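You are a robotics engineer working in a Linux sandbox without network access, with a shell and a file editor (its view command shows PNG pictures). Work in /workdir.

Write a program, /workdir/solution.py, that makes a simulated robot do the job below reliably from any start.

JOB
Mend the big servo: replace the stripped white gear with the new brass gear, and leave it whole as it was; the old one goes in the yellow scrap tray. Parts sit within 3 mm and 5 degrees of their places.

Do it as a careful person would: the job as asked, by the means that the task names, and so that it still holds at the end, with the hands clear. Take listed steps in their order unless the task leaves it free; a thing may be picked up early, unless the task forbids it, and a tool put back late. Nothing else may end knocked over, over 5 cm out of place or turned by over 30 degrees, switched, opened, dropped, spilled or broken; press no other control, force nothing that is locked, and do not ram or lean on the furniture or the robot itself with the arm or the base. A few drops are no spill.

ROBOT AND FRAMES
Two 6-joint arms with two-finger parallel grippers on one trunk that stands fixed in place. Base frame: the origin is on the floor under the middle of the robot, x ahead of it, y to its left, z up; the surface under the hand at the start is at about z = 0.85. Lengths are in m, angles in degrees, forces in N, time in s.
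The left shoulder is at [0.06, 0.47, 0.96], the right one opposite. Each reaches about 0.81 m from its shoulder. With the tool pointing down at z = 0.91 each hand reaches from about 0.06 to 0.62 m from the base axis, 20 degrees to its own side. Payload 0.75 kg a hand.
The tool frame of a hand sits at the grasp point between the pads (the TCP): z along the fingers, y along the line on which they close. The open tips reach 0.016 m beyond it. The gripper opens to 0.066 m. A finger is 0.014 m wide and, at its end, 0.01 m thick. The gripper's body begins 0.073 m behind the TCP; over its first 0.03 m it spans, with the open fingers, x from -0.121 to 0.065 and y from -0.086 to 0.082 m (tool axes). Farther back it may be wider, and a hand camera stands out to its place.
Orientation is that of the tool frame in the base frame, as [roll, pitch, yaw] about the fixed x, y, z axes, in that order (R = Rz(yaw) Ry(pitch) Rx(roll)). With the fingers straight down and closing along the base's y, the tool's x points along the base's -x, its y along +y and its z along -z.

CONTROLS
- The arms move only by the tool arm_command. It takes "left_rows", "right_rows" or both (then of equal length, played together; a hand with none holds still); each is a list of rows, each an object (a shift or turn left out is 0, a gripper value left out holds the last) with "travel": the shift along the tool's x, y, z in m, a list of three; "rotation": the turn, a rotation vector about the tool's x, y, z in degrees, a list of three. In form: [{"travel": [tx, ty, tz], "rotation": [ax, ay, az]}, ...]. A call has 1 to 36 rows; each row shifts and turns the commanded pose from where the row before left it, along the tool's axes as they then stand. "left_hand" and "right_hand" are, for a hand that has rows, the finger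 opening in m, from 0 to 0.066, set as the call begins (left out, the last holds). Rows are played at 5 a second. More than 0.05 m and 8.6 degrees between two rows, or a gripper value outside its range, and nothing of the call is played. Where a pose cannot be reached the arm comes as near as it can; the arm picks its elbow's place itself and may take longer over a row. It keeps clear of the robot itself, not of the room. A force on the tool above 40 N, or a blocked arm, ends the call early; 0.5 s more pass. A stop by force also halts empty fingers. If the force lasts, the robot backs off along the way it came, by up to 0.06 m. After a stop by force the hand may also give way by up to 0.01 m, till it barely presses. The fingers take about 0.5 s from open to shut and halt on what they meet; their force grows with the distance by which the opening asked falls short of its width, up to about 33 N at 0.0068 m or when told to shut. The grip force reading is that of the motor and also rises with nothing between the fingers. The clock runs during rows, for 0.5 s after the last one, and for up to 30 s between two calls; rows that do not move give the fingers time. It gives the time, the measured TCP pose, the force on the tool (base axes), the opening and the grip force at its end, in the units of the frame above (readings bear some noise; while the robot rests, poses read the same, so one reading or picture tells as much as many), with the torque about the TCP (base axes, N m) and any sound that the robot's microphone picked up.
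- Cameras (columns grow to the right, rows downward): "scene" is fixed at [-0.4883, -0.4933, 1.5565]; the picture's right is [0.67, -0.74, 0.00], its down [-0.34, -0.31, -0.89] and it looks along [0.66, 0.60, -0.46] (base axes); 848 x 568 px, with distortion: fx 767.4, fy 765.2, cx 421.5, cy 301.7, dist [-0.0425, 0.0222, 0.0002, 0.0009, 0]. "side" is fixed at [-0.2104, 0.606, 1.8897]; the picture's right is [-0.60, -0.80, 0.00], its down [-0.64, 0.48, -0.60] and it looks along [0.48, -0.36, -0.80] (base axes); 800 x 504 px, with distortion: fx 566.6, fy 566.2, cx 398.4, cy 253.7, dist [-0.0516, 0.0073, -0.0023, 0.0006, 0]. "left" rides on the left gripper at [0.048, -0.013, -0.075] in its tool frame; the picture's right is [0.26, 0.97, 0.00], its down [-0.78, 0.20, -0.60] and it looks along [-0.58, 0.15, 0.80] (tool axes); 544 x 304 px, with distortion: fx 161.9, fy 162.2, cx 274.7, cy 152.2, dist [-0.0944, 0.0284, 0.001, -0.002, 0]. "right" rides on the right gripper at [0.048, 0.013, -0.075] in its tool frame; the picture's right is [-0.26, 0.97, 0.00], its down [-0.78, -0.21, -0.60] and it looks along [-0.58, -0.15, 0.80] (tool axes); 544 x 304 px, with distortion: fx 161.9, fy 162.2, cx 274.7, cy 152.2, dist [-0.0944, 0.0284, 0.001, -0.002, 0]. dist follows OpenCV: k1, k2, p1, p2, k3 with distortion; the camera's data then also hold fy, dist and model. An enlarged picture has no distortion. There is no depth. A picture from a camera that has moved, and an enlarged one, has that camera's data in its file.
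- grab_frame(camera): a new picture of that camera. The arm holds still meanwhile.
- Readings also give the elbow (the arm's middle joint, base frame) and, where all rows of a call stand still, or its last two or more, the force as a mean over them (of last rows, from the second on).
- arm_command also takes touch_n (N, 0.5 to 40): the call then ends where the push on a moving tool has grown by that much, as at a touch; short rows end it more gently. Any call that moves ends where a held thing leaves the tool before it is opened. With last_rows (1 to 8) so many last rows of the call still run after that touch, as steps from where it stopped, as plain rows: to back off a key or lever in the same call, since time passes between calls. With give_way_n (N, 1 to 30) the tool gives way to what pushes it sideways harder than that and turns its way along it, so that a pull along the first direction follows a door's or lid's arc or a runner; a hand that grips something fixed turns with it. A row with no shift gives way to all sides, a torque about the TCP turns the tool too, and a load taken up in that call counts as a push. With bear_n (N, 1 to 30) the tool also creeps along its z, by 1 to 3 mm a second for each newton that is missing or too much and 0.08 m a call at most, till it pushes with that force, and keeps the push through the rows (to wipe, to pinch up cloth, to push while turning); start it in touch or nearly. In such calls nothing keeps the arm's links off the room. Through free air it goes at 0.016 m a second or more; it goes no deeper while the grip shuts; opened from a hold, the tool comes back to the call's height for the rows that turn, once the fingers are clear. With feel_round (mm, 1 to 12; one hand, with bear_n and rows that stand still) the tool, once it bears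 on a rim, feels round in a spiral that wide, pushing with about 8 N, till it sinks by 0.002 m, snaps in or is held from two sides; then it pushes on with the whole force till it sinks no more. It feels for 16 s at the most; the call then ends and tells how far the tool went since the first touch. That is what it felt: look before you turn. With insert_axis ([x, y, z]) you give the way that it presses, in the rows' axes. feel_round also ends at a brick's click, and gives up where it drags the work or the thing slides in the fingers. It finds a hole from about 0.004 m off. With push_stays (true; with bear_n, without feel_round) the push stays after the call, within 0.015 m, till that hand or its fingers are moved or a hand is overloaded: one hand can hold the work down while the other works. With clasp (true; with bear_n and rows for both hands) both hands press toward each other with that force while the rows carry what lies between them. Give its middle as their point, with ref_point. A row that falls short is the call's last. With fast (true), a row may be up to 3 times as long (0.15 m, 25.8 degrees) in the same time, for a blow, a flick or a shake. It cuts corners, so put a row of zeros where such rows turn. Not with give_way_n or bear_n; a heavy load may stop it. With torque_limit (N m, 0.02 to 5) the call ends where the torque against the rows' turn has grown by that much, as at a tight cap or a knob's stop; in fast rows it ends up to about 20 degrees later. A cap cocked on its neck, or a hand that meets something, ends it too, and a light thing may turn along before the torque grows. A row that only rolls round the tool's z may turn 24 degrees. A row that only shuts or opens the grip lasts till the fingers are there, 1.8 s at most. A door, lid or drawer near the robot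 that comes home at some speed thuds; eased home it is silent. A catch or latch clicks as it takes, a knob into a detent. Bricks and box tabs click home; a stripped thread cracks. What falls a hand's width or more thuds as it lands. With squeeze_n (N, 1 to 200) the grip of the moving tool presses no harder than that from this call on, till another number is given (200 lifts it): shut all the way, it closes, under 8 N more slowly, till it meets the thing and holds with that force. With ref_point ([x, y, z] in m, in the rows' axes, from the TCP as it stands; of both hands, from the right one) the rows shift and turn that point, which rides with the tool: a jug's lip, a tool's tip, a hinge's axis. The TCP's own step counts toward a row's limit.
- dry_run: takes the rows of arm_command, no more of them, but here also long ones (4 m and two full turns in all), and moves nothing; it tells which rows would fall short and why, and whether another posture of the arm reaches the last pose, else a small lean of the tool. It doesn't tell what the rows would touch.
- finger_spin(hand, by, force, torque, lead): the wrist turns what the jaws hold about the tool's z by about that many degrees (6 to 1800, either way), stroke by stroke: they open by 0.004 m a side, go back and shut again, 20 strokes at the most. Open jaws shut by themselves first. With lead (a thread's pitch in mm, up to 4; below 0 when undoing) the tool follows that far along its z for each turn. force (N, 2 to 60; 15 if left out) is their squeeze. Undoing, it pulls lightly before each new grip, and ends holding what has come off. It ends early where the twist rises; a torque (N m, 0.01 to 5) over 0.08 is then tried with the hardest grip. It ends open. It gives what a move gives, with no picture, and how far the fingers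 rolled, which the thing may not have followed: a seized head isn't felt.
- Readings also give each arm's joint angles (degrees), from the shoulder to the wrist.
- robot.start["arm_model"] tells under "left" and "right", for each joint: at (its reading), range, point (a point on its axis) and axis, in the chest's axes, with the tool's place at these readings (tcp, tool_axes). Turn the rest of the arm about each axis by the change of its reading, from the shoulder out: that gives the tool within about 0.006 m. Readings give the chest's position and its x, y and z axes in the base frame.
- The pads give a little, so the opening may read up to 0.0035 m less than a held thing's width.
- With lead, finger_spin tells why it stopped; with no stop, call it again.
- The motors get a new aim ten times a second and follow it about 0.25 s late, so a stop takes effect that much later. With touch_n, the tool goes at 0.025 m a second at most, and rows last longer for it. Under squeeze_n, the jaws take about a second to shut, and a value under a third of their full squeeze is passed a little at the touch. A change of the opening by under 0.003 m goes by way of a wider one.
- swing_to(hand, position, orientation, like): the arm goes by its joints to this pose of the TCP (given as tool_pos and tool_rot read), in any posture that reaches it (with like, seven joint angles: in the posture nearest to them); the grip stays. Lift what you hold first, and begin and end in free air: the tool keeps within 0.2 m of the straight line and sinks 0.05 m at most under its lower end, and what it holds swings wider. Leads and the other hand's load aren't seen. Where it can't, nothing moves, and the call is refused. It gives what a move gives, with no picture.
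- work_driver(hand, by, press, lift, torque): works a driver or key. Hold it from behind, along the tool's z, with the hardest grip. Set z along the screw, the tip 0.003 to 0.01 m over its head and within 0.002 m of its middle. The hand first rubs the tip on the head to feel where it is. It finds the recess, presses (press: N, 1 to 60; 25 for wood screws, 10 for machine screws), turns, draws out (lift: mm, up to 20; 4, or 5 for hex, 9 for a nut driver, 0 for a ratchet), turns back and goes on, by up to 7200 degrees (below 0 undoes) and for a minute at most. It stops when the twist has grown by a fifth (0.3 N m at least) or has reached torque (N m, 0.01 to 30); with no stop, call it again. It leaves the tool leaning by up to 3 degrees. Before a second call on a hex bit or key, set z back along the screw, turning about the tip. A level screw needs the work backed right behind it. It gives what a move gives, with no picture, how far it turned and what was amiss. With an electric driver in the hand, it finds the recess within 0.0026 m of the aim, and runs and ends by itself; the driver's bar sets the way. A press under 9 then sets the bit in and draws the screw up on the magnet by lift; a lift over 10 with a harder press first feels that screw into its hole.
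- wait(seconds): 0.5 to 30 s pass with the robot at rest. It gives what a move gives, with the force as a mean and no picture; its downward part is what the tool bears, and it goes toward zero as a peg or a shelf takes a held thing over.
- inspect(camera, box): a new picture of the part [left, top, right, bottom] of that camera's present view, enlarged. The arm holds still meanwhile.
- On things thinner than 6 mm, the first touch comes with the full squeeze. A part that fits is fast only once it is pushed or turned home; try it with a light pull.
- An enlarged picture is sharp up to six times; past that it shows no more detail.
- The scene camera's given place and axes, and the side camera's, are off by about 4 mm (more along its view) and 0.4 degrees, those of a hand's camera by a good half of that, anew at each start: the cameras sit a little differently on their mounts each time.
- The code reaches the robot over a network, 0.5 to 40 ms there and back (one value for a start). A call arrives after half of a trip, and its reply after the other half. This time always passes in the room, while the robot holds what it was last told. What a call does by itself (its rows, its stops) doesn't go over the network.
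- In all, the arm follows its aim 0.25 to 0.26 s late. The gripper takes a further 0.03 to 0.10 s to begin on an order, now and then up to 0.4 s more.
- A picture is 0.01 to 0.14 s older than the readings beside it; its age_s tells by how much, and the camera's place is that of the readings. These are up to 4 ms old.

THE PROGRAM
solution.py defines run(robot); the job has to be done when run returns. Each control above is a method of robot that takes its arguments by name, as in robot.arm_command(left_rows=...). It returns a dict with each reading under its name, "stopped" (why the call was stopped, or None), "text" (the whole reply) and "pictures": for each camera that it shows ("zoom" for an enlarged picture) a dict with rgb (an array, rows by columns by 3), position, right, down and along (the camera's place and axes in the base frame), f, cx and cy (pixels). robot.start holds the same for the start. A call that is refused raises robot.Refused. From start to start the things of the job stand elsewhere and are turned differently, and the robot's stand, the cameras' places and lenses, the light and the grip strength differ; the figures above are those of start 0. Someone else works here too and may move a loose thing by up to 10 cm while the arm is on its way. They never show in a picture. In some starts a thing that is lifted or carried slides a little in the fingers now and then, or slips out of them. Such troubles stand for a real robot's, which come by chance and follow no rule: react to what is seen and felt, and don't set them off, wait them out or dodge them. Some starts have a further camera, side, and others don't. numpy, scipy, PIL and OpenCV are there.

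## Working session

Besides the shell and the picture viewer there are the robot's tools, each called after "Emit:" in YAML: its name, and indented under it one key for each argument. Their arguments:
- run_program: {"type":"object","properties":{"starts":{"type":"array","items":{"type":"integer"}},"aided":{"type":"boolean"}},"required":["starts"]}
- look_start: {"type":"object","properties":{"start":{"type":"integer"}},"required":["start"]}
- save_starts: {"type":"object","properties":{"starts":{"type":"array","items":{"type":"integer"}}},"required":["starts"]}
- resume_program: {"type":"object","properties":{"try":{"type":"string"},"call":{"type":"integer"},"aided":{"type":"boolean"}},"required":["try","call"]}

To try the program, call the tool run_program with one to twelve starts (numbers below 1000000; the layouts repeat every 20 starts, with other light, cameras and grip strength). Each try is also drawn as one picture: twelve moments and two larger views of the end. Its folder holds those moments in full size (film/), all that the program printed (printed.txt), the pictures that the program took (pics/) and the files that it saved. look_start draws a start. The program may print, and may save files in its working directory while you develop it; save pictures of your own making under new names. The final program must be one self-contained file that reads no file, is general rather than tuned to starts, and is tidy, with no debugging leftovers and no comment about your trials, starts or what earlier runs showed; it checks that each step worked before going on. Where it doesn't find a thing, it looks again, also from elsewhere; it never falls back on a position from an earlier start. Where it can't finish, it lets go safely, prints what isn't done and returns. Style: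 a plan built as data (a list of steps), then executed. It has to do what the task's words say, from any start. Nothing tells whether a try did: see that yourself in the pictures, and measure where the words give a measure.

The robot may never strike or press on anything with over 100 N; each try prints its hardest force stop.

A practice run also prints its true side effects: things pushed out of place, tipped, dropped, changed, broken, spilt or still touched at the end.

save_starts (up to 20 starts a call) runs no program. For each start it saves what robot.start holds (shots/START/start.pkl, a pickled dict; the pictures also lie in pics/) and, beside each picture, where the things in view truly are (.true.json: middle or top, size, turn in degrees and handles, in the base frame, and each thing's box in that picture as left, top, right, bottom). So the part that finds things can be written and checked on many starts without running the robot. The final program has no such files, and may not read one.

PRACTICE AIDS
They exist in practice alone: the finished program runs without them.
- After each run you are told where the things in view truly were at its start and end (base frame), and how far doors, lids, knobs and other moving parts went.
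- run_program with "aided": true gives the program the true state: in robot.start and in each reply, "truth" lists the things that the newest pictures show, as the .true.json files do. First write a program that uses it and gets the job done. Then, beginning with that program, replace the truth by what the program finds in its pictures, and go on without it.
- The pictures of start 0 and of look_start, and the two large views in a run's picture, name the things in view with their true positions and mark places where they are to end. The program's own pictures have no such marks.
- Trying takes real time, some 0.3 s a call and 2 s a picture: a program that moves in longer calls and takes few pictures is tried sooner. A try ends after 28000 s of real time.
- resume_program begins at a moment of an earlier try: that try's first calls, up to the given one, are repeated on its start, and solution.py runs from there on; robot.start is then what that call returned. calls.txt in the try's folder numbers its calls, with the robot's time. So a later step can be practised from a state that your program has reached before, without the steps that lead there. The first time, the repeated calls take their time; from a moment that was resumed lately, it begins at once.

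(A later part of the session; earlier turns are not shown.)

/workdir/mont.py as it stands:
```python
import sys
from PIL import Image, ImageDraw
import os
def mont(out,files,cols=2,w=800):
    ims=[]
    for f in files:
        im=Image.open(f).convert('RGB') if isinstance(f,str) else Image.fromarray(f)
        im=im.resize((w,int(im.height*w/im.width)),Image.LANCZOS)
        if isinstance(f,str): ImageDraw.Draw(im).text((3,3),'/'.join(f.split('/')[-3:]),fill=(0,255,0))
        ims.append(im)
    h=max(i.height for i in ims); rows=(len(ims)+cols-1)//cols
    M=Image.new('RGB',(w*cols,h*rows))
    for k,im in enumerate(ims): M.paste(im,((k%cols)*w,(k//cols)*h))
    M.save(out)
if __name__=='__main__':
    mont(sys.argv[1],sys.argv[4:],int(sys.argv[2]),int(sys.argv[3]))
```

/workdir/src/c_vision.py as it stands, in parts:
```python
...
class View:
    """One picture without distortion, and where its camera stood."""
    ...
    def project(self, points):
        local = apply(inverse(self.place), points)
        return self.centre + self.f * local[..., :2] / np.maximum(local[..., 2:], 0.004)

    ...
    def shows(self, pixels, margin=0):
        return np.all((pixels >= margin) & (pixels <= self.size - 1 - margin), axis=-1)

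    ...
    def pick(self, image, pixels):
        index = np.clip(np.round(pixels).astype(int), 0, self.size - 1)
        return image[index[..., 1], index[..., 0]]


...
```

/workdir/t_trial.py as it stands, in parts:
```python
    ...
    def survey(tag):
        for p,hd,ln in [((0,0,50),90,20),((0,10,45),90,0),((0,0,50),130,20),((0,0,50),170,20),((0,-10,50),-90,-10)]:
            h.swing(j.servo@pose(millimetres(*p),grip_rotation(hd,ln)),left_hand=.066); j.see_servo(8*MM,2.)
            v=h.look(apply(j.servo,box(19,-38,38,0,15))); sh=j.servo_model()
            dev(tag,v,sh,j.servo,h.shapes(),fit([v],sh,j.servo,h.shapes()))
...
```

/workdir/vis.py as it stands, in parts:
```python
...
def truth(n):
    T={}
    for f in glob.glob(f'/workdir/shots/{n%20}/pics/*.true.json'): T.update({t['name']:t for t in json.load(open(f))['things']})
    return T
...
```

View /workdir/v/a.png

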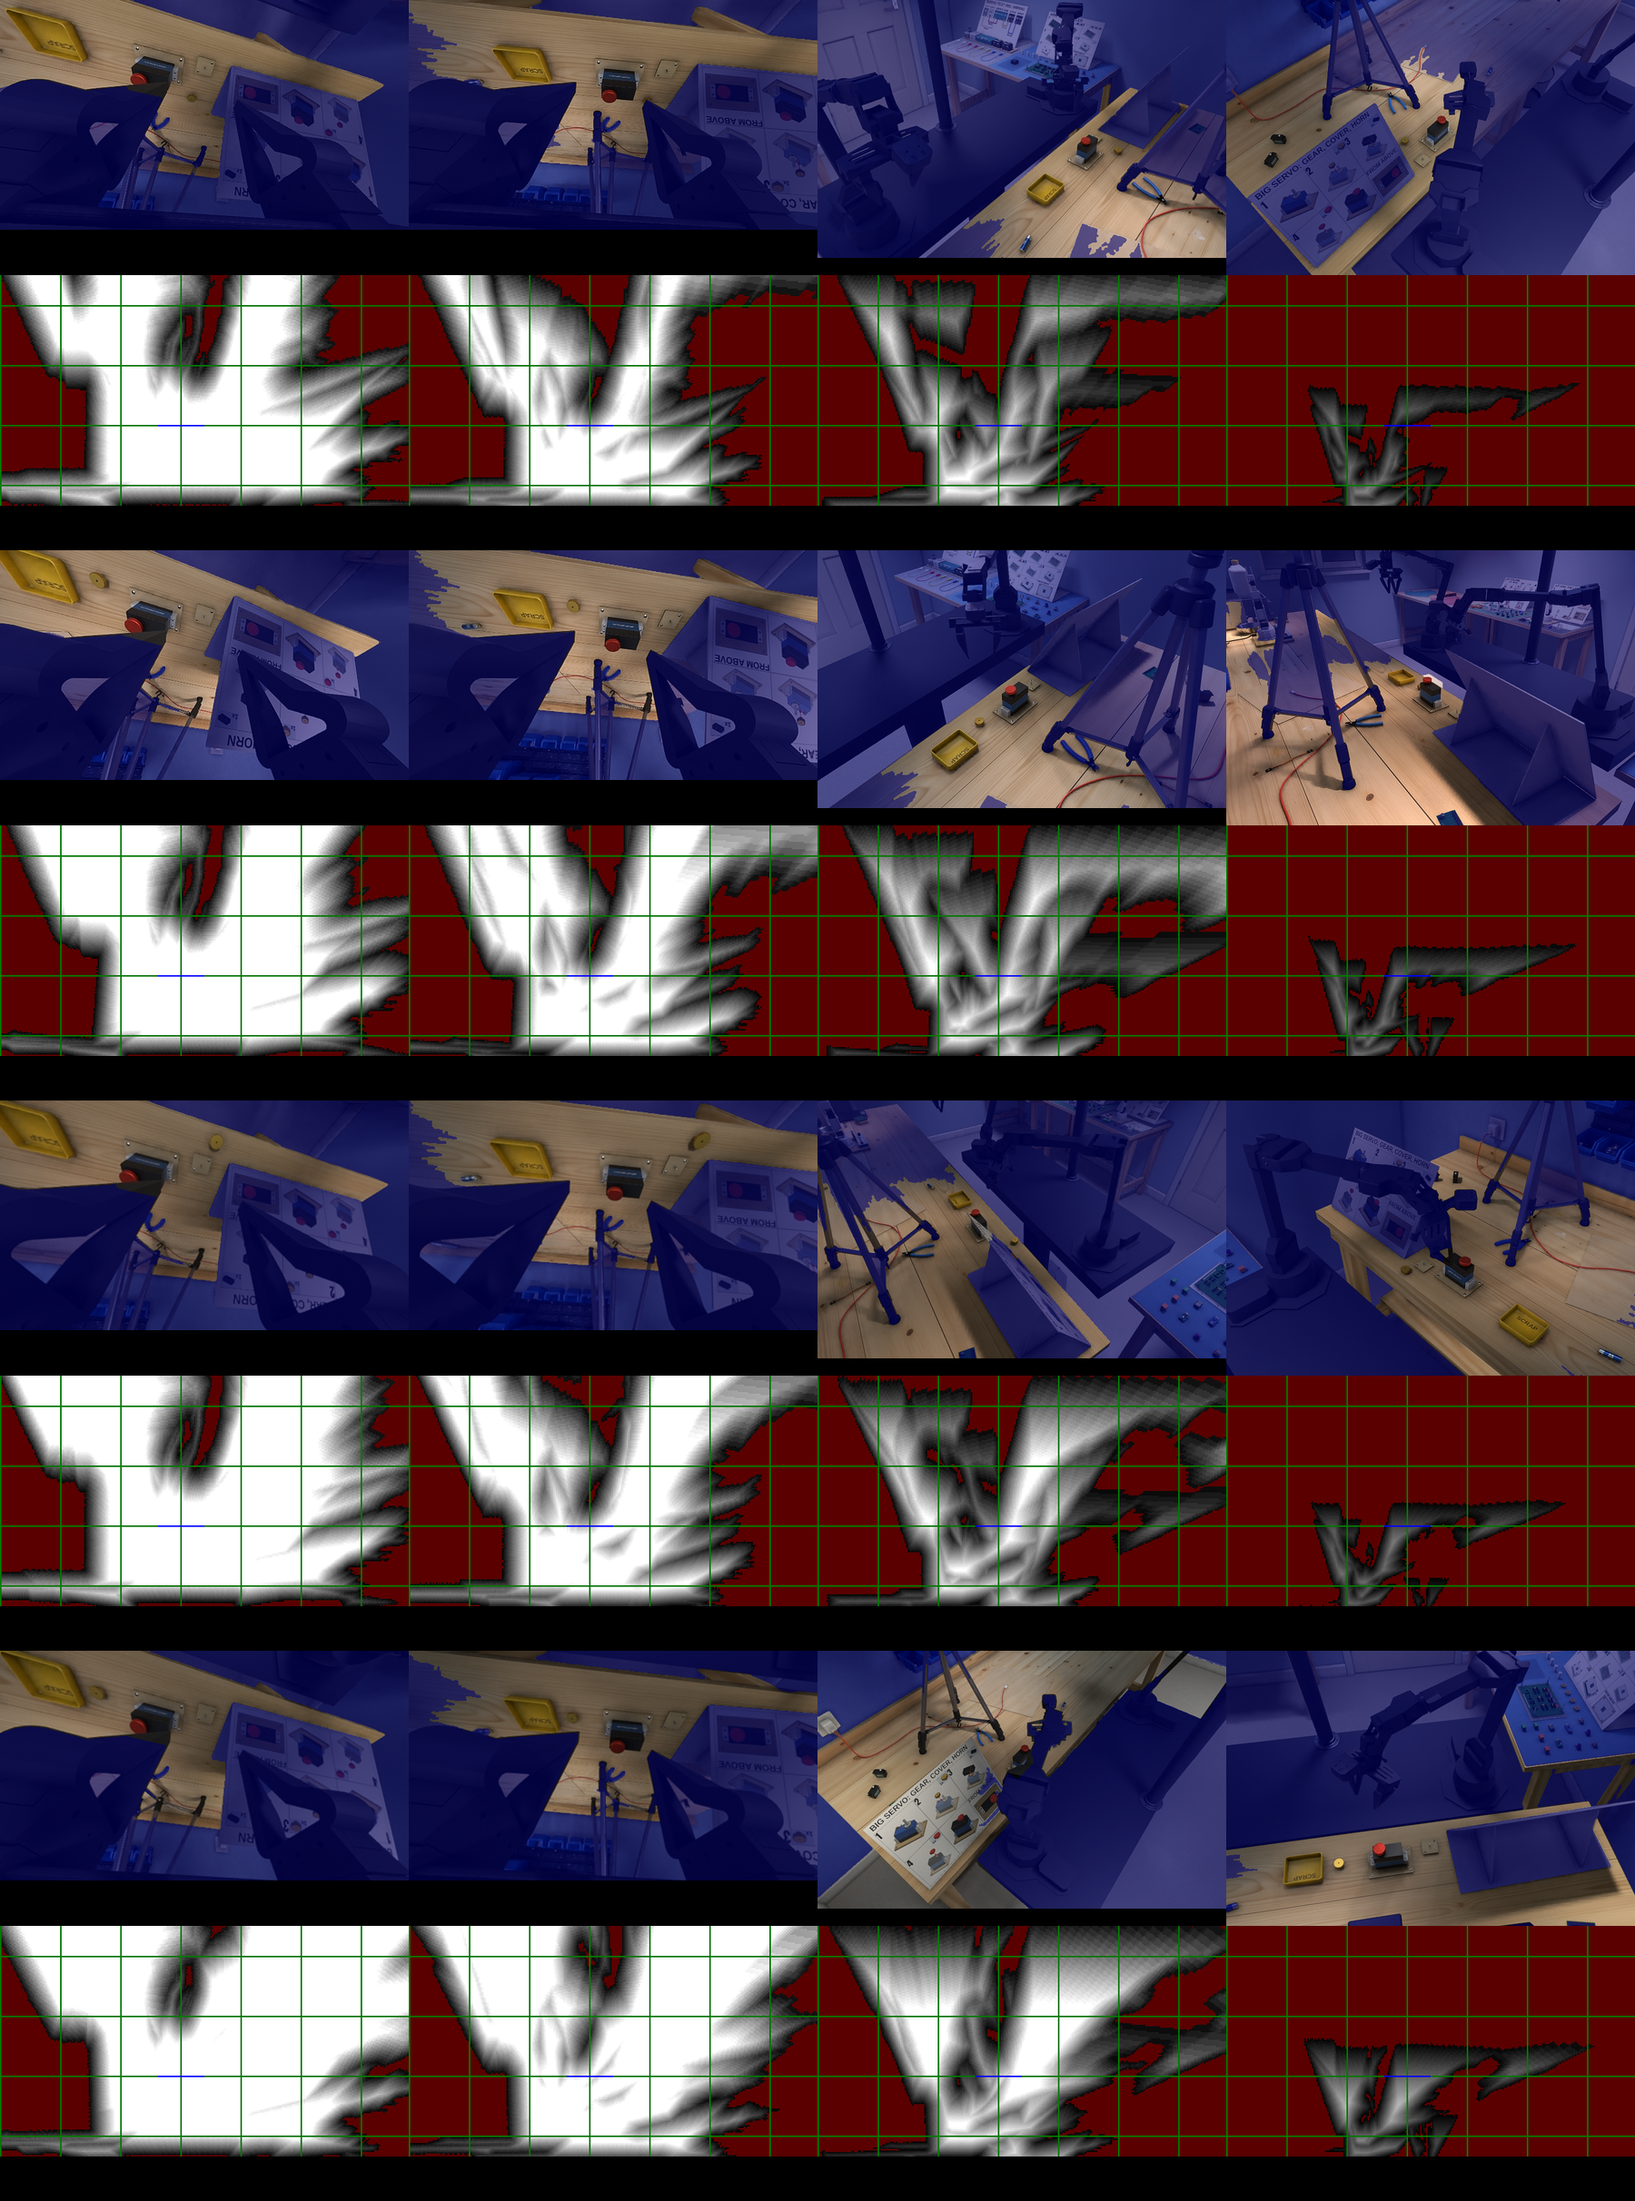

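```bash
cd /workdir && cat > cs.py <<'E'
from vis import *
def stat(v,P):
    px=v.project(P)
    if not v.shows(px).all(): return '   -   '
    c=np.median(v.pick(cv2.GaussianBlur(v.rgb,(0,0),.7),px),0)+3
    return f'{np.log(c[0]/c[2]):.2f},{np.log(c[1]/c[0]):.2f},{c[0]:.0f}'
ring=lambda r:np.array([[r*np.cos(a),r*np.sin(a),0] for a in np.arange(8)*np.pi/4])
def row(v,T):
    c=np.array(T['black gear cover']['centre']); g=np.array(T['new brass gear']['centre']); t=np.array(T['scrap tray']['top'])
    return f"wood {stat(v,c+[.09,-.05,-.062]+ring(.03))} far {stat(v,c+[0,-.36,-.062]+ring(.03))} gear {stat(v,g+[0,0,.008]+ring(.005))} tray {stat(v,t+[0,0,.005]+ring(.025))} leaf {stat(v,c+[-.0,.25,-.062]+ring(.03))} cover {stat(v,c+[0,.02,.008]+ring(.005))}"
for n in (6,9,14,16):
    D=pickle.load(open(f'runs/021_start{n}/survey.pkl','rb'))
    for k in (1,3): d=D['views'][k]; print(n,k,row(View(d,d['place']),truth(n)))
for n in range(20):
    st=pickle.load(open(f'shots/{n}/start.pkl','rb'))
    for cam in ('scene','side'): print(n,cam[:2],row(View(st['pictures'][cam]),truth(n)))
E
python cs.py
```

```text
6 1 wood 0.27,-0.21,39 far    -    gear 0.87,-0.20,85 tray 1.43,-0.25,138 leaf 0.48,-0.18,86 cover 0.00,-0.04,34
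6 3 wood 0.44,-0.19,142 far 0.36,-0.16,121 gear 0.39,-0.19,31 tray 1.44,-0.24,137 leaf 0.26,-0.08,68 cover -0.16,0.02,19
9 1 wood 0.23,-0.24,49 far    -    gear 0.96,-0.21,137 tray 1.38,-0.24,161 leaf 0.39,-0.33,114 cover -0.13,0.01,33
9 3 wood 0.47,-0.22,154 far 0.33,-0.15,140 gear 0.93,-0.21,133 tray 1.37,-0.24,158 leaf 0.03,-0.02,67 cover -0.19,0.04,25
14 1 wood 0.24,-0.18,35 far    -    gear 0.99,-0.20,119 tray 1.54,-0.25,107 leaf 0.41,-0.16,73 cover -0.13,0.01,24
14 3 wood 0.47,-0.21,128 far 0.30,-0.14,104 gear 1.02,-0.20,96 tray 1.51,-0.25,120 leaf 0.10,-0.04,59 cover -0.18,0.05,21
16 1 wood 0.09,-0.08,30 far    -    gear 0.67,-0.18,95 tray 1.40,-0.22,112 leaf 0.40,-0.31,81 cover -0.25,0.09,21
16 3 wood 0.44,-0.19,108 far 0.34,-0.14,91 gear 0.52,-0.17,89 tray 1.47,-0.23,100 leaf 0.11,-0.05,59 cover -0.20,0.08,14
0 sc wood 0.42,-0.19,187 far 0.34,-0.15,153 gear 0.95,-0.19,103 tray 1.67,-0.24,176 leaf 0.42,-0.16,114 cover -0.16,0.04,34
0 si wood 0.70,-0.45,137 far 0.37,-0.18,134 gear 1.10,-0.26,128 tray 1.46,-0.30,148 leaf 0.35,-0.16,63 cover -0.02,-0.05,33
1 sc wood 0.45,-0.18,190 far 0.32,-0.11,151 gear 1.02,-0.20,126 tray 1.73,-0.24,164 leaf 0.13,-0.08,113 cover -0.13,0.06,38
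1 si wood 0.41,-0.17,178 far 0.35,-0.11,129 gear 0.87,-0.16,111 tray 1.80,-0.24,147 leaf 0.38,-0.12,101 cover -0.16,0.08,33
2 sc wood 0.33,-0.11,164 far    -    gear 0.80,-0.15,155 tray 1.45,-0.18,152 leaf 0.21,-0.03,74 cover -0.31,0.15,28
2 si wood 0.49,-0.18,138 far -0.21,0.10,25 gear 0.97,-0.21,170 tray 1.66,-0.21,117 leaf -0.05,0.02,64 cover -0.22,0.11,23
3 sc wood 0.35,-0.14,196 far 0.30,-0.10,164 gear 0.89,-0.15,117 tray 1.53,-0.20,172 leaf 0.37,-0.14,106 cover -0.21,0.08,34
3 si wood 0.50,-0.23,151 far 0.02,-0.07,40 gear 1.07,-0.27,109 tray 1.65,-0.31,130 leaf 0.21,-0.13,79 cover 0.02,-0.07,30
4 sc wood 0.33,-0.13,138 far 0.27,-0.11,118 gear 0.80,-0.14,135 tray 1.19,-0.17,121 leaf 0.05,0.03,48 cover -0.16,0.07,37
4 si wood 0.43,-0.18,166 far 0.36,-0.15,149 gear 0.96,-0.23,180 tray 1.23,-0.23,149 leaf 0.05,-0.02,57 cover 0.01,-0.05,42
5 sc wood 0.42,-0.19,133 far -0.02,-0.00,48 gear 0.97,-0.20,104 tray -0.03,0.02,23 leaf 0.41,-0.18,87 cover -0.12,0.01,28
5 si wood 0.39,-0.17,185 far    -    gear 0.93,-0.19,136 tray 1.16,-0.23,172 leaf 0.04,-0.02,72 cover 1.07,-0.98,113
6 sc wood -0.07,0.03,38 far 0.29,-0.14,150 gear 0.86,-0.15,108 tray 1.29,-0.21,151 leaf 0.33,-0.14,79 cover -0.07,0.03,43
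6 si wood 0.40,-0.18,173 far 0.35,-0.18,144 gear 1.06,-0.25,120 tray 1.17,-0.22,151 leaf 0.07,-0.02,60 cover 0.25,-0.27,58
7 sc wood 0.42,-0.21,164 far 0.34,-0.18,142 gear 0.87,-0.21,205 tray 1.36,-0.29,131 leaf 0.15,-0.09,55 cover -0.08,-0.04,52
7 si wood 0.25,-0.09,146 far 0.72,-0.19,149 gear 0.25,-0.09,98 tray 1.44,-0.25,119 leaf 0.14,-0.05,119 cover 0.09,-0.07,27
8 sc wood 0.38,-0.17,205 far 0.23,-0.09,168 gear 0.89,-0.16,115 tray 1.32,-0.20,178 leaf 0.44,-0.21,132 cover -0.19,0.06,41
8 si wood 0.43,-0.19,162 far -0.07,0.01,34 gear 0.85,-0.18,137 tray 1.58,-0.27,136 leaf 0.27,-0.11,108 cover -0.16,0.03,40
9 sc wood 0.52,-0.27,168 far 0.41,-0.21,139 gear 0.79,-0.33,52 tray 1.47,-0.33,137 leaf 0.14,-0.09,40 cover 0.06,-0.11,42
9 si wood 0.38,-0.17,151 far 0.24,-0.12,138 gear 0.97,-0.21,151 tray 0.95,-0.18,140 leaf -0.00,-0.01,51 cover -0.09,0.01,48
10 sc wood 0.33,-0.12,178 far    -    gear 0.63,-0.13,144 tray 1.33,-0.17,173 leaf 0.23,-0.12,104 cover -0.31,0.15,26
10 si wood 0.44,-0.19,195 far 0.30,-0.12,152 gear 1.21,-0.31,141 tray 1.54,-0.23,154 leaf 0.07,-0.03,150 cover -0.05,0.00,42
11 sc wood 0.40,-0.19,153 far 0.37,-0.17,122 gear 0.88,-0.19,222 tray 1.35,-0.25,143 leaf 0.14,-0.07,60 cover -0.10,-0.00,55
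11 si wood 0.47,-0.21,133 far -0.05,0.02,45 gear 0.93,-0.20,82 tray -0.05,-0.00,27 leaf 0.41,-0.15,64 cover -0.18,0.03,27
12 sc wood 0.39,-0.18,127 far 0.33,-0.15,107 gear 0.94,-0.20,120 tray 1.32,-0.23,86 leaf 0.03,0.01,30 cover -0.11,0.01,32
12 si wood 0.36,-0.17,154 far 0.31,-0.16,120 gear 0.98,-0.21,200 tray 1.05,-0.22,93 leaf 0.05,-0.02,58 cover -0.06,0.00,64
13 sc wood 0.47,-0.20,110 far 0.16,-0.06,29 gear 0.95,-0.21,88 tray 1.52,-0.28,96 leaf 0.18,-0.07,64 cover -0.09,0.04,21
13 si wood 0.47,-0.19,110 far    -    gear 1.05,-0.23,112 tray 1.31,-0.23,93 leaf 0.06,-0.01,46 cover 1.20,-1.02,73
14 sc wood 0.49,-0.23,112 far -0.25,0.07,11 gear 1.06,-0.21,83 tray 1.57,-0.26,105 leaf 0.05,-0.02,97 cover -0.19,0.06,22
14 si wood 0.47,-0.21,117 far 0.35,-0.16,101 gear 0.95,-0.22,129 tray 1.38,-0.25,98 leaf 0.06,-0.05,111 cover -0.06,-0.01,32
15 sc wood 0.33,-0.16,166 far 0.22,-0.09,139 gear 0.77,-0.16,117 tray 1.28,-0.23,123 leaf -0.02,0.02,39 cover -0.15,0.02,43
15 si wood 0.40,-0.19,177 far 0.27,-0.14,141 gear 0.84,-0.18,88 tray 1.62,-0.24,162 leaf 0.40,-0.17,110 cover -0.16,0.05,37
16 sc wood 0.34,-0.16,146 far 0.25,-0.12,102 gear 0.87,-0.16,234 tray 0.91,-0.19,125 leaf 0.05,-0.03,64 cover -0.07,0.01,78
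16 si wood -0.09,0.04,25 far 0.33,-0.13,91 gear 0.89,-0.17,87 tray 1.46,-0.21,106 leaf 0.14,-0.04,69 cover -0.07,0.03,28
17 sc wood 0.40,-0.18,153 far    -    gear 0.93,-0.19,198 tray 0.92,-0.17,134 leaf 0.09,-0.02,52 cover -0.09,0.02,45
17 si wood 0.46,-0.19,177 far 0.34,-0.13,158 gear 0.88,-0.17,98 tray 1.49,-0.23,163 leaf 0.04,-0.01,121 cover -0.10,0.03,45
18 sc wood 0.40,-0.16,148 far 0.29,-0.12,132 gear 0.79,-0.12,110 tray 1.27,-0.20,133 leaf 0.07,0.01,35 cover -0.16,0.07,40
18 si wood 0.14,-0.08,103 far 0.42,-0.13,144 gear 0.75,-0.17,119 tray 1.63,-0.24,156 leaf -0.00,-0.10,86 cover -0.12,0.02,37
19 sc wood 0.36,-0.17,157 far 0.31,-0.16,139 gear 0.92,-0.19,173 tray 1.10,-0.25,105 leaf 0.08,-0.05,45 cover -0.09,-0.00,53
19 si wood 0.42,-0.19,139 far 0.34,-0.14,116 gear 0.65,-0.23,35 tray 1.38,-0.24,112 leaf 0.06,-0.02,54 cover -0.25,0.07,22
```

```bash
cd /workdir && ls && cat build.sh && wc -l src/*.py && cat src/a_geom.py src/b_model.py src/b_parts.py
```

```text
an.py
build.sh
cal1.py
cal2.py
cs.py
cv1.py
dev0.py
devtools.py
fs.py
hv.py
kin.py
mont.py
pics
plot.py
runs
shots
solution.py
src
start0
t.py
t_trial.py
v
vis.py
#!/bin/sh
# usage: build.sh [extra dev files]
cd /workdir && cat src/*.py "$@" > solution.py
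   74 src/a_geom.py
   72 src/b_model.py
   28 src/b_parts.py
  269 src/c_vision.py
  129 src/d_arm.py
   62 src/e_hand.py
  176 src/g_job.py
  810 total
import cv2
import numpy as np
from scipy.ndimage import gaussian_filter1d, map_coordinates
from scipy.spatial import ConvexHull
from scipy.spatial.transform import Rotation

MM = 0.001
UP = np.array([0.0, 0.0, 1.0])


# ---------------------------------------------------------------- poses

def pose(position=(0, 0, 0), rotation=None):
    T = np.eye(4)
    T[:3, 3] = position
    if rotation is not None:
        T[:3, :3] = rotation
    return T


def turn(axis, degrees):
    return Rotation.from_euler(axis, degrees, degrees=True).as_matrix()


def from_rotvec(v):
    return Rotation.from_rotvec(v).as_matrix()


def to_rotvec(R):
    return Rotation.from_matrix(R).as_rotvec()


def apply(T, points):
    return np.asarray(points) @ T[:3, :3].T + T[:3, 3]


def inverse(T):
    return pose(-T[:3, :3].T @ T[:3, 3], T[:3, :3].T)


def shifted(T, by):
    return pose(T[:3, 3] + by, T[:3, :3])


def yaw_of(T):
    return np.degrees(np.arctan2(T[1, 0] - T[0, 1], T[0, 0] + T[1, 1]))


def tilt_of(T):
    return np.degrees(np.arccos(np.clip(T[2, 2], -1, 1)))


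def wrapped(angle, period=360.0):
    return (angle + period / 2) % period - period / 2


def length(v):
    return float(np.linalg.norm(v))


def between(A, B, share):
    return pose(A[:3, 3] + share * (B[:3, 3] - A[:3, 3]),
                from_rotvec(share * to_rotvec(B[:3, :3] @ A[:3, :3].T)) @ A[:3, :3])


def apart(A, B):
    """Distance in m and in degrees."""
    return length(B[:3, 3] - A[:3, 3]), np.degrees(length(to_rotvec(B[:3, :3] @ A[:3, :3].T)))


def millimetres(*values):
    return np.array(values, float) * MM


# ---------------------------------------------------------------- the things, measured in mm

class Shape:
    """Convex pieces of one tone. With no tone it only hides others; a flat marking hides nothing."""

    def __init__(self, name, pieces, tone=None, weight=1.0, seen_where=None):
        self.name, self.pieces, self.tone, self.weight, self.seen_where = name, pieces, tone, weight, seen_where
        corners = np.concatenate(pieces)
        self.solid = np.ptp(corners[:, 2]) > 0
        if self.solid:
            self.faces = np.unique(ConvexHull(corners).equations.round(7), axis=0)

    def placed(self, T):
        return [apply(T, piece) for piece in self.pieces]

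    def moved(self, T):
        seen_where = self.seen_where and (lambda points: self.seen_where(apply(inverse(T), points)))
        return Shape(self.name, self.placed(T), self.tone, self.weight, seen_where)

    def hides(self, T, eye, points):
        """Which of the points lie clearly behind this shape, when it stands at T."""
        if not self.solid:
            return np.zeros(len(points), bool)
        eye, points = apply(inverse(T), eye), apply(inverse(T), points)
        distance = np.linalg.norm(points - eye, axis=1)
        rate = (points - eye) @ self.faces[:, :3].T / distance[:, None]
        crossing = -(self.faces[:, :3] @ eye + self.faces[:, 3]) / np.where(abs(rate) > 1e-9, rate, 1e-9)
        enters = np.where(rate < -1e-9, crossing, 0).max(1)
        leaves = np.where(rate >= -1e-9, crossing, np.inf).min(1)
        return (enters < leaves) & (enters < distance - 3 * MM)


def prism(outline, *levels):
    return np.array([[x, y, z] for z in levels for x, y in outline], float) * MM


def box(half_x, y0, y1, *levels):
    return prism([(-half_x, y0), (half_x, y0), (half_x, y1), (-half_x, y1)], *levels)


def disc(x, y, radius, *levels, corners=24):
    angles = np.arange(corners) * 2 * np.pi / corners
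    return prism(np.stack([x + radius * np.cos(angles), y + radius * np.sin(angles)], 1), *levels)


def toothed(count, root, tip, root_half, tip_half, *levels):
    tooth = np.array([(root - 0.2, -root_half), (tip, -tip_half), (tip, tip_half), (root - 0.2, root_half)])
    return [disc(0, 0, root, *levels, corners=2 * count)] + [
        prism(tooth @ turn('z', 360 * k / count)[:2, :2].T, *levels) for k in range(count)]


def standing(shapes, T):
    return [(shape, T) for shape in shapes]


def finger(side, opening):
    """In the grip frame: the tool's axes, set midway between the edges of the two fingertips."""
    corners = [(-5.15, 0, 0), (5.15, 0, 0), (5.15, 0.5, 0),
               (-19.8, 4, -41), (12.8, 4, -41), (12.8, 20, -41), (-19.8, 20, -41)]
    return (np.array(corners) * MM + [0, opening / 2, 0]) * [1, side, 1]


def fingers(opening):
    return [Shape('finger', [finger(side, opening)], 'dark', seen_where=lambda p: p[:, 2] > -28 * MM)
            for side in (1, -1)]


def finger_roots(opening):
    root = prism([(-24, 4), (15, 4), (15, 46), (-24, 46)], -38, -62) + [0, opening / 2, 0]
    return [Shape('finger', [root * [1, side, 1]]) for side in (1, -1)]


# The servo's frame has its origin amid the top of the blue case, with the output shaft toward -y.
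# A loose part's frame has its origin amid its underside.

BENCH = -50 * MM
SHAFT = (0, -19)
PIN = (0, 1.1)

MOUNT = ([Shape('block', [box(14.9, 38 * end, 50 * end, -20.2, -44)], 'pale', seen_where=lambda p: abs(p[:, 1]) > 39 * MM)
          for end in (1, -1)]
         + [Shape('screw', [disc(32.25 * side, 52.2 * end, 3.4, -43.6)], 'grey') for side in (1, -1) for end in (1, -1)]
         + [Shape('case', [box(19, -38, 38, -0.1, -44)])])
WORKS = ([Shape('top', [box(18.6, -37.6, 37.6, 0)], 'blue'),
          Shape('pinion', [disc(0, 18.5, 4.3, 8, 16)]),
          Shape('output gear', [disc(*SHAFT, 14.7, 0.5, 7.5)])]
         + [Shape('dowel', [disc(14 * side, 33.1, 2.1, 0, 4.2)], 'not blue', 0.5) for side in (1, -1)])
OUTPUT_SHAFT = [Shape('shaft', [disc(*SHAFT, 4, 7.5, 34)])]

COVER = [Shape('cover', [box(19, -38, 38, 0, 24)], 'dark')]
HORN = ([Shape('horn', [np.concatenate([disc(0, 0, 16, 7.8, 15.3, corners=48), disc(0, 0, 15.3, 16, corners=48)])], 'red'),
         Shape('hub', [disc(0, 0, 8, 0, 8)])]
        + [Shape('hole', [disc(11.05 * np.sin(a), 11.05 * np.cos(a), 0.97, 16.01, corners=12)], 'dark')
           for a in np.arange(6) * np.pi / 3])
TEETH = toothed(30, 12.49, 13.93, 0.88, 0.39, 7.96, 16)
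BRASS = [Shape('wheel', TEETH, 'brass'), Shape('bore', [disc(0, 0, 1.88, 16)], 'dark'),
         Shape('small wheel', [disc(0, 0, 6, 0, 8)])]
WHITE = [Shape('wheel', TEETH, 'white'), Shape('small wheel', [disc(0, 0, 6, 0, 8)])]
```

```bash
cd /workdir && cat src/c_vision.py
```

```text
# ---------------------------------------------------------------- pictures

def tone_map(rgb, tone):
    """A picture in which things of that tone are brighter than what lies round them."""
    r, g, b = rgb[..., 0], rgb[..., 1], rgb[..., 2]
    if tone == 'dark':
        return -(r + g + b) / 3
    if tone == 'blue':
        return b - r
    if tone == 'not blue':
        return r - b
    if tone == 'red':
        return r - g
    if tone == 'white':
        return 2 * np.minimum(r, b) - r
    if tone == 'grey':
        return 100 * (b + 15) / (r + 25)
    if tone == 'pale':
        return b - 0.6 * r
    return 0.8 * g - 1.2 * b


def colour_mask(rgb, colour):
    r, g, b = np.moveaxis(cv2.GaussianBlur(rgb, (0, 0), 0.7), -1, 0) + 4
    if colour == 'red':
        return r > 1.9 * np.maximum(g, b) + 4


class View:
    """One picture without distortion, and where its camera stood."""

    def __init__(self, picture, place=None):
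        self.f, self.centre = picture['f'], np.array([picture['cx'], picture['cy']])
        rgb = picture['rgb']
        if 'dist' in picture:
            given = np.array([[self.f, 0, self.centre[0]], [0, picture['fy'], self.centre[1]], [0, 0, 1]])
            square = np.array([[self.f, 0, self.centre[0]], [0, self.f, self.centre[1]], [0, 0, 1]])
            rgb = cv2.undistort(np.ascontiguousarray(rgb), given, np.array(picture['dist'], float), None, square)
        self.rgb = rgb.astype(np.float32)
        self.size = np.array(rgb.shape[1::-1])
        self.place = camera_place(picture) if place is None else place
        self.tones = {}

    def tone(self, name):
        if name not in self.tones:
            self.tones[name] = tone_map(self.rgb, name)
        return self.tones[name]

    def project(self, points):
        local = apply(inverse(self.place), points)
        return self.centre + self.f * local[..., :2] / np.maximum(local[..., 2:], 0.004)

    def depth(self, point):
        return float((point - self.place[:3, 3]) @ self.place[:3, 2])

    def shows(self, pixels, margin=0):
        return np.all((pixels >= margin) & (pixels <= self.size - 1 - margin), axis=-1)

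    def on_level(self, pixels, z):
        """Where the rays through these pixels meet the level z."""
        flat = (np.asarray(pixels, float) - self.centre) / self.f
        rays = np.concatenate([flat, np.ones_like(flat[..., :1])], -1) @ self.place[:3, :3].T
        return self.place[:3, 3] + rays * (z - self.place[2, 3]) / np.minimum(rays[..., 2:], -1e-3)

    def mask(self, pieces, grow=0):
        """The pixels that these convex pieces (corners in the room) cover."""
        canvas = np.zeros(self.size[::-1], np.uint8)
        for piece in pieces:
            hull = cv2.convexHull(np.clip(self.project(piece), -4000, 4000).astype(np.float32))
            cv2.fillConvexPoly(canvas, np.round(hull * 16).astype(np.int32), 1, shift=4)
        if grow:
            canvas = cv2.dilate(canvas, cv2.getStructuringElement(cv2.MORPH_ELLIPSE, (2 * grow + 1,) * 2))
        return canvas.astype(bool)

    def patches(self, mask, level, smallest, largest):
        """The places on that level of the mask's patches of a fitting size."""
        _, _, stats, middles = cv2.connectedComponentsWithStats(mask.astype(np.uint8))
        return [point for point, (_, _, width, height, area) in zip(self.on_level(middles[1:], level), stats[1:])
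                if smallest < np.sqrt(area) * self.depth(point) / self.f and max(width, height) * self.depth(point) / self.f < largest]

    def pick(self, image, pixels):
        index = np.clip(np.round(pixels).astype(int), 0, self.size - 1)
        return image[index[..., 1], index[..., 0]]


def camera_place(picture):
    axes = np.array([picture['right'], picture['down'], picture['along']]).T
    return pose(picture['position'], Rotation.from_matrix(axes).as_matrix())


class Camera:
    """A camera that stands fixed in the room."""

    def __init__(self, robot, name):
        self.robot, self.name, self.lens = robot, name, robot.start['pictures'][name]
        self.place = camera_place(self.lens)

    def look(self, points=None, zoom=6.0):
        """A new picture that holds these points, enlarged as far as they allow."""
        size = np.array(self.lens['rgb'].shape[1::-1], float)
        low, high = np.zeros(2), size
        if points is not None:
            local = apply(inverse(self.place), np.reshape(points, (-1, 3)))
            flat = np.clip(local[:, :2] / np.maximum(local[:, 2:], 0.01), -1.8, 1.8)
            square = np.minimum((flat ** 2).sum(1, keepdims=True), 3.0)
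            k1, k2 = self.lens.get('dist', [0, 0])[:2]
            pixels = self.lens['f'] * flat * (1 + k1 * square + k2 * square ** 2) + [self.lens['cx'], self.lens['cy']]
            low, high = np.clip(pixels.min(0) - 6, 0, size), np.clip(pixels.max(0) + 6, 0, size)
            half = np.maximum(high - low, size / zoom) / 2
            middle = np.clip((low + high) / 2, half, size - half)
            low, high = middle - half, middle + half
        reply = self.robot.inspect(camera=self.name, box=[int(round(v)) for v in (*low, *high)])
        return View(reply['pictures']['zoom'], self.place)


# ---------------------------------------------------------------- fitting a model's outline to pictures

class Outline:
    """The points of one shape's silhouette that a view can show; others are (shape, pose) pairs round it."""

    def __init__(self, view, shape, T, others, spacing):
        ends = []
        for piece in shape.pieces:
            pixels = view.project(apply(T, piece)).astype(np.float32)
            hull = cv2.convexHull(pixels, clockwise=False, returnPoints=False)[:, 0]
            ends.append(np.stack([piece[hull], piece[np.roll(hull, -1)]], 1))
        ends = np.concatenate(ends)
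        pixels = view.project(apply(T, ends))
        along = pixels[:, 1] - pixels[:, 0]
        spans = np.linalg.norm(along, axis=1) + 1e-9
        total = np.concatenate([[0], np.cumsum(spans)])
        marks = np.arange(spacing / 2, total[-1], min(spacing, total[-1] / 12))
        edge = np.searchsorted(total, marks) - 1
        share = ((marks - total[edge]) / spans[edge])[:, None]
        points = ends[edge, 0] + share * (ends[edge, 1] - ends[edge, 0])
        normals = np.stack([along[edge, 1], -along[edge, 0]], 1) / spans[edge, None]
        pixels = view.project(apply(T, points))
        keep = view.shows(pixels, 4)
        alike = [piece for other, place in others if other.tone == shape.tone and other.solid and shape.solid
                 for piece in other.placed(place)]
        if alike or len(shape.pieces) > 1:
            keep &= ~view.pick(view.mask(alike + shape.placed(T)), pixels + 2.5 * normals)
        across = normals @ view.place[:3, :2].T * 1.2 * MM
        probes = apply(T, points) + np.array([across, -across])
        for other, place in others:
            keep &= ~other.hides(place, view.place[:3, 3], probes.reshape(-1, 3)).reshape(2, -1).any(0)
        if shape.seen_where is not None:
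            keep &= shape.seen_where(points)
        self.view, self.shape = view, shape
        self.points, self.normals, self.pixels = points[keep], normals[keep], pixels[keep]

    def slopes(self, offsets, blur):
        """How steeply the shape's tone falls outward, at these offsets along each normal."""
        sideways = self.normals[:, ::-1] * [1, -1]
        grid = (self.pixels[:, None, None] + offsets[None, :, None, None] * self.normals[:, None, None]
                + np.array([-1.0, 0.0, 1.0])[None, None, :, None] * sideways[:, None, None])
        values = map_coordinates(self.view.tone(self.shape.tone), [grid[..., 1], grid[..., 0]],
                                 order=1, mode='nearest').mean(-1)
        step = offsets[1] - offsets[0]
        return -gaussian_filter1d(values, blur / step, axis=1, order=1, mode='nearest') / step

    def search(self, reach):
        """Finds the edge near each point; sets its pixel and how far it is trusted."""
        offsets = np.arange(-reach - 3, reach + 3.01, 0.5)
        slopes = self.slopes(offsets, 0.8 + reach / 15)
        peaks = np.zeros_like(slopes)
        middle = slopes[:, 1:-1]
        peaks[:, 1:-1] = middle * ((middle >= slopes[:, :-2]) & (middle > slopes[:, 2:]))
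        nearness = np.exp(-0.5 * (offsets / reach) ** 2) * (abs(offsets) <= reach)
        best = np.clip(np.argmax(peaks * nearness, axis=1), 1, len(offsets) - 2)
        rows = np.arange(len(best))
        before, top, after = slopes[rows, best - 1], slopes[rows, best], slopes[rows, best + 1]
        fraction = np.clip(0.5 * (before - after) / np.minimum(before - 2 * top + after, -1e-6), -0.5, 0.5)
        self.found = self.pixels + (offsets[best] + 0.5 * fraction)[:, None] * self.normals
        strength = (peaks * (nearness > 0))[rows, best]
        self.trust = np.clip((strength - 0.8) / 2.5, 0, 1)


def outlines(views, shapes, T, others, spacing=3.0):
    """The visible silhouettes of a model at pose T."""
    lines = [Outline(view, shape, T, [(s, T) for s in shapes if s is not shape] + list(others), spacing)
             for view in views for shape in shapes if shape.tone]
    return [line for line in lines if len(line.points)]


def slide(view, shapes, T, others, reach):
    """Moves T across the view, by up to reach pixels, to where its outline meets the most edges."""
    steps = np.arange(-reach, reach + 1, max(1.0, reach / 25))
    shifts = np.stack(np.meshgrid(steps, steps), -1).reshape(-1, 2)
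    votes = np.zeros(len(shifts))
    free = ~view.mask([piece for shape, place in others if shape.name == 'finger' for piece in shape.placed(place)], 3)
    for outline in outlines([view], shapes, T, [], spacing=5.0):
        smooth = cv2.GaussianBlur(view.tone(outline.shape.tone), (0, 0), 1.0 + reach / 25)
        slope = np.stack(np.gradient(smooth)[::-1], -1) * free[..., None]
        slope /= np.linalg.norm(slope, axis=-1, keepdims=True) + 2.0
        pixels = outline.pixels[:, None] + shifts[None]
        fall = -np.einsum('psk,pk->ps', view.pick(slope, pixels), outline.normals) * view.shows(pixels)
        votes += outline.shape.weight * (np.maximum(fall, 0) ** 2).sum(0)
    best = shifts[np.argmax(votes * (1 - 0.1 * (shifts ** 2).sum(1) / reach ** 2))]
    return shifted(T, view.place[:3, :2] @ best * view.depth(T[:3, 3]) / view.f)


class Fit:
    """A model's pose, and the share of its visible outline that lies on edges of the pictures."""

    def __init__(self, T, support=0.0, count=0, error=9.0, shares=None):
        self.T, self.support, self.count, self.error, self.shares = T, support, count, error, shares or {}

    def good(self, support=0.6, count=25):
        return self.support >= support and self.count >= count


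def fit(views, shapes, T, others=(), reaches=(8, 5, 3, 2), shift_sd=0.01, turn_sd=(5, 5, 5), prior=None):
    """Refines T so that the model's outline lies on the pictures' edges; it is held loosely to the prior."""
    prior = T if prior is None else prior
    stiffness = 1 / np.concatenate([np.broadcast_to(shift_sd, 3), np.radians(turn_sd)]) ** 2
    for reach in reaches:
        lines = outlines(views, shapes, T, others)
        if not lines:
            return Fit(T)
        for line in lines:
            line.search(reach)
        trust = np.concatenate([line.trust * line.shape.weight for line in lines])
        for step in range(5):
            gaps, rows = [], []
            for line in lines:
                points, view = apply(T, line.points), line.view
                pixels = view.project(points)
                gaps.append(np.sum((line.found - pixels) * line.normals, 1))
                pull = np.concatenate([view.f * line.normals,
                                       -np.sum((pixels - view.centre) * line.normals, 1)[:, None]], 1)
                pull = pull @ view.place[:3, :3].T / ((points - view.place[:3, 3]) @ view.place[:3, 2])[:, None]
                rows.append(np.concatenate([pull, np.cross(points - T[:3, 3], pull)], 1))
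            gap, J = np.concatenate(gaps), np.concatenate(rows)
            weight = trust / (1 + (gap / (reach * (0.5 if step < 2 else 0.25))) ** 2) ** 2
            drift = np.concatenate([T[:3, 3] - prior[:3, 3], to_rotvec(T[:3, :3] @ prior[:3, :3].T)])
            change = np.linalg.solve(J.T @ (J * weight[:, None]) + np.diag(stiffness),
                                     J.T @ (weight * gap) - stiffness * drift)
            T = pose(T[:3, 3] + change[:3], from_rotvec(change[3:]) @ T[:3, :3])
    hits = [(abs(g) < 1.2) & (line.trust > 0.2) for g, line in zip(gaps, lines)]
    shares = {}
    for line, hit in zip(lines, hits):
        shares.setdefault(line.shape.name, []).extend(hit)
    weights = np.concatenate([np.full(len(hit), line.shape.weight) for line, hit in zip(lines, hits)])
    hit = np.concatenate(hits)
    error = float(np.sqrt(np.mean(gap[hit] ** 2))) if hit.any() else 9.0
    return Fit(T, float(np.average(hit, weights=weights)), int(hit.sum()), error,
               {name: float(np.mean(values)) for name, values in shares.items()})


def corners_of(shapes, T):
    return np.concatenate([piece for shape in shapes for piece in shape.placed(T)])


def locate(view, shapes, T, others, within, turn_sd=(5, 5, 5), enough=0.9):
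    """Fits a model that may stand up to within from T, from several first guesses if need be."""
    reach = max(int(within * view.f / view.depth(T[:3, 3])), 4)
    leans = [np.zeros(3), *(np.eye(3) * turn_sd * 0.7), *(np.eye(3) * turn_sd * -0.7)]
    best = Fit(T)
    for lean in leans:
        guess = slide(view, shapes, pose(T[:3, 3], from_rotvec(np.radians(lean)) @ T[:3, :3]), others, reach)
        found = fit([view], shapes, guess, others, (10, 7, 5, 3, 2), within, turn_sd, prior=T)
        if found.support * found.count > best.support * best.count:
            best = found
        if best.good(enough):
            break
    return best
```

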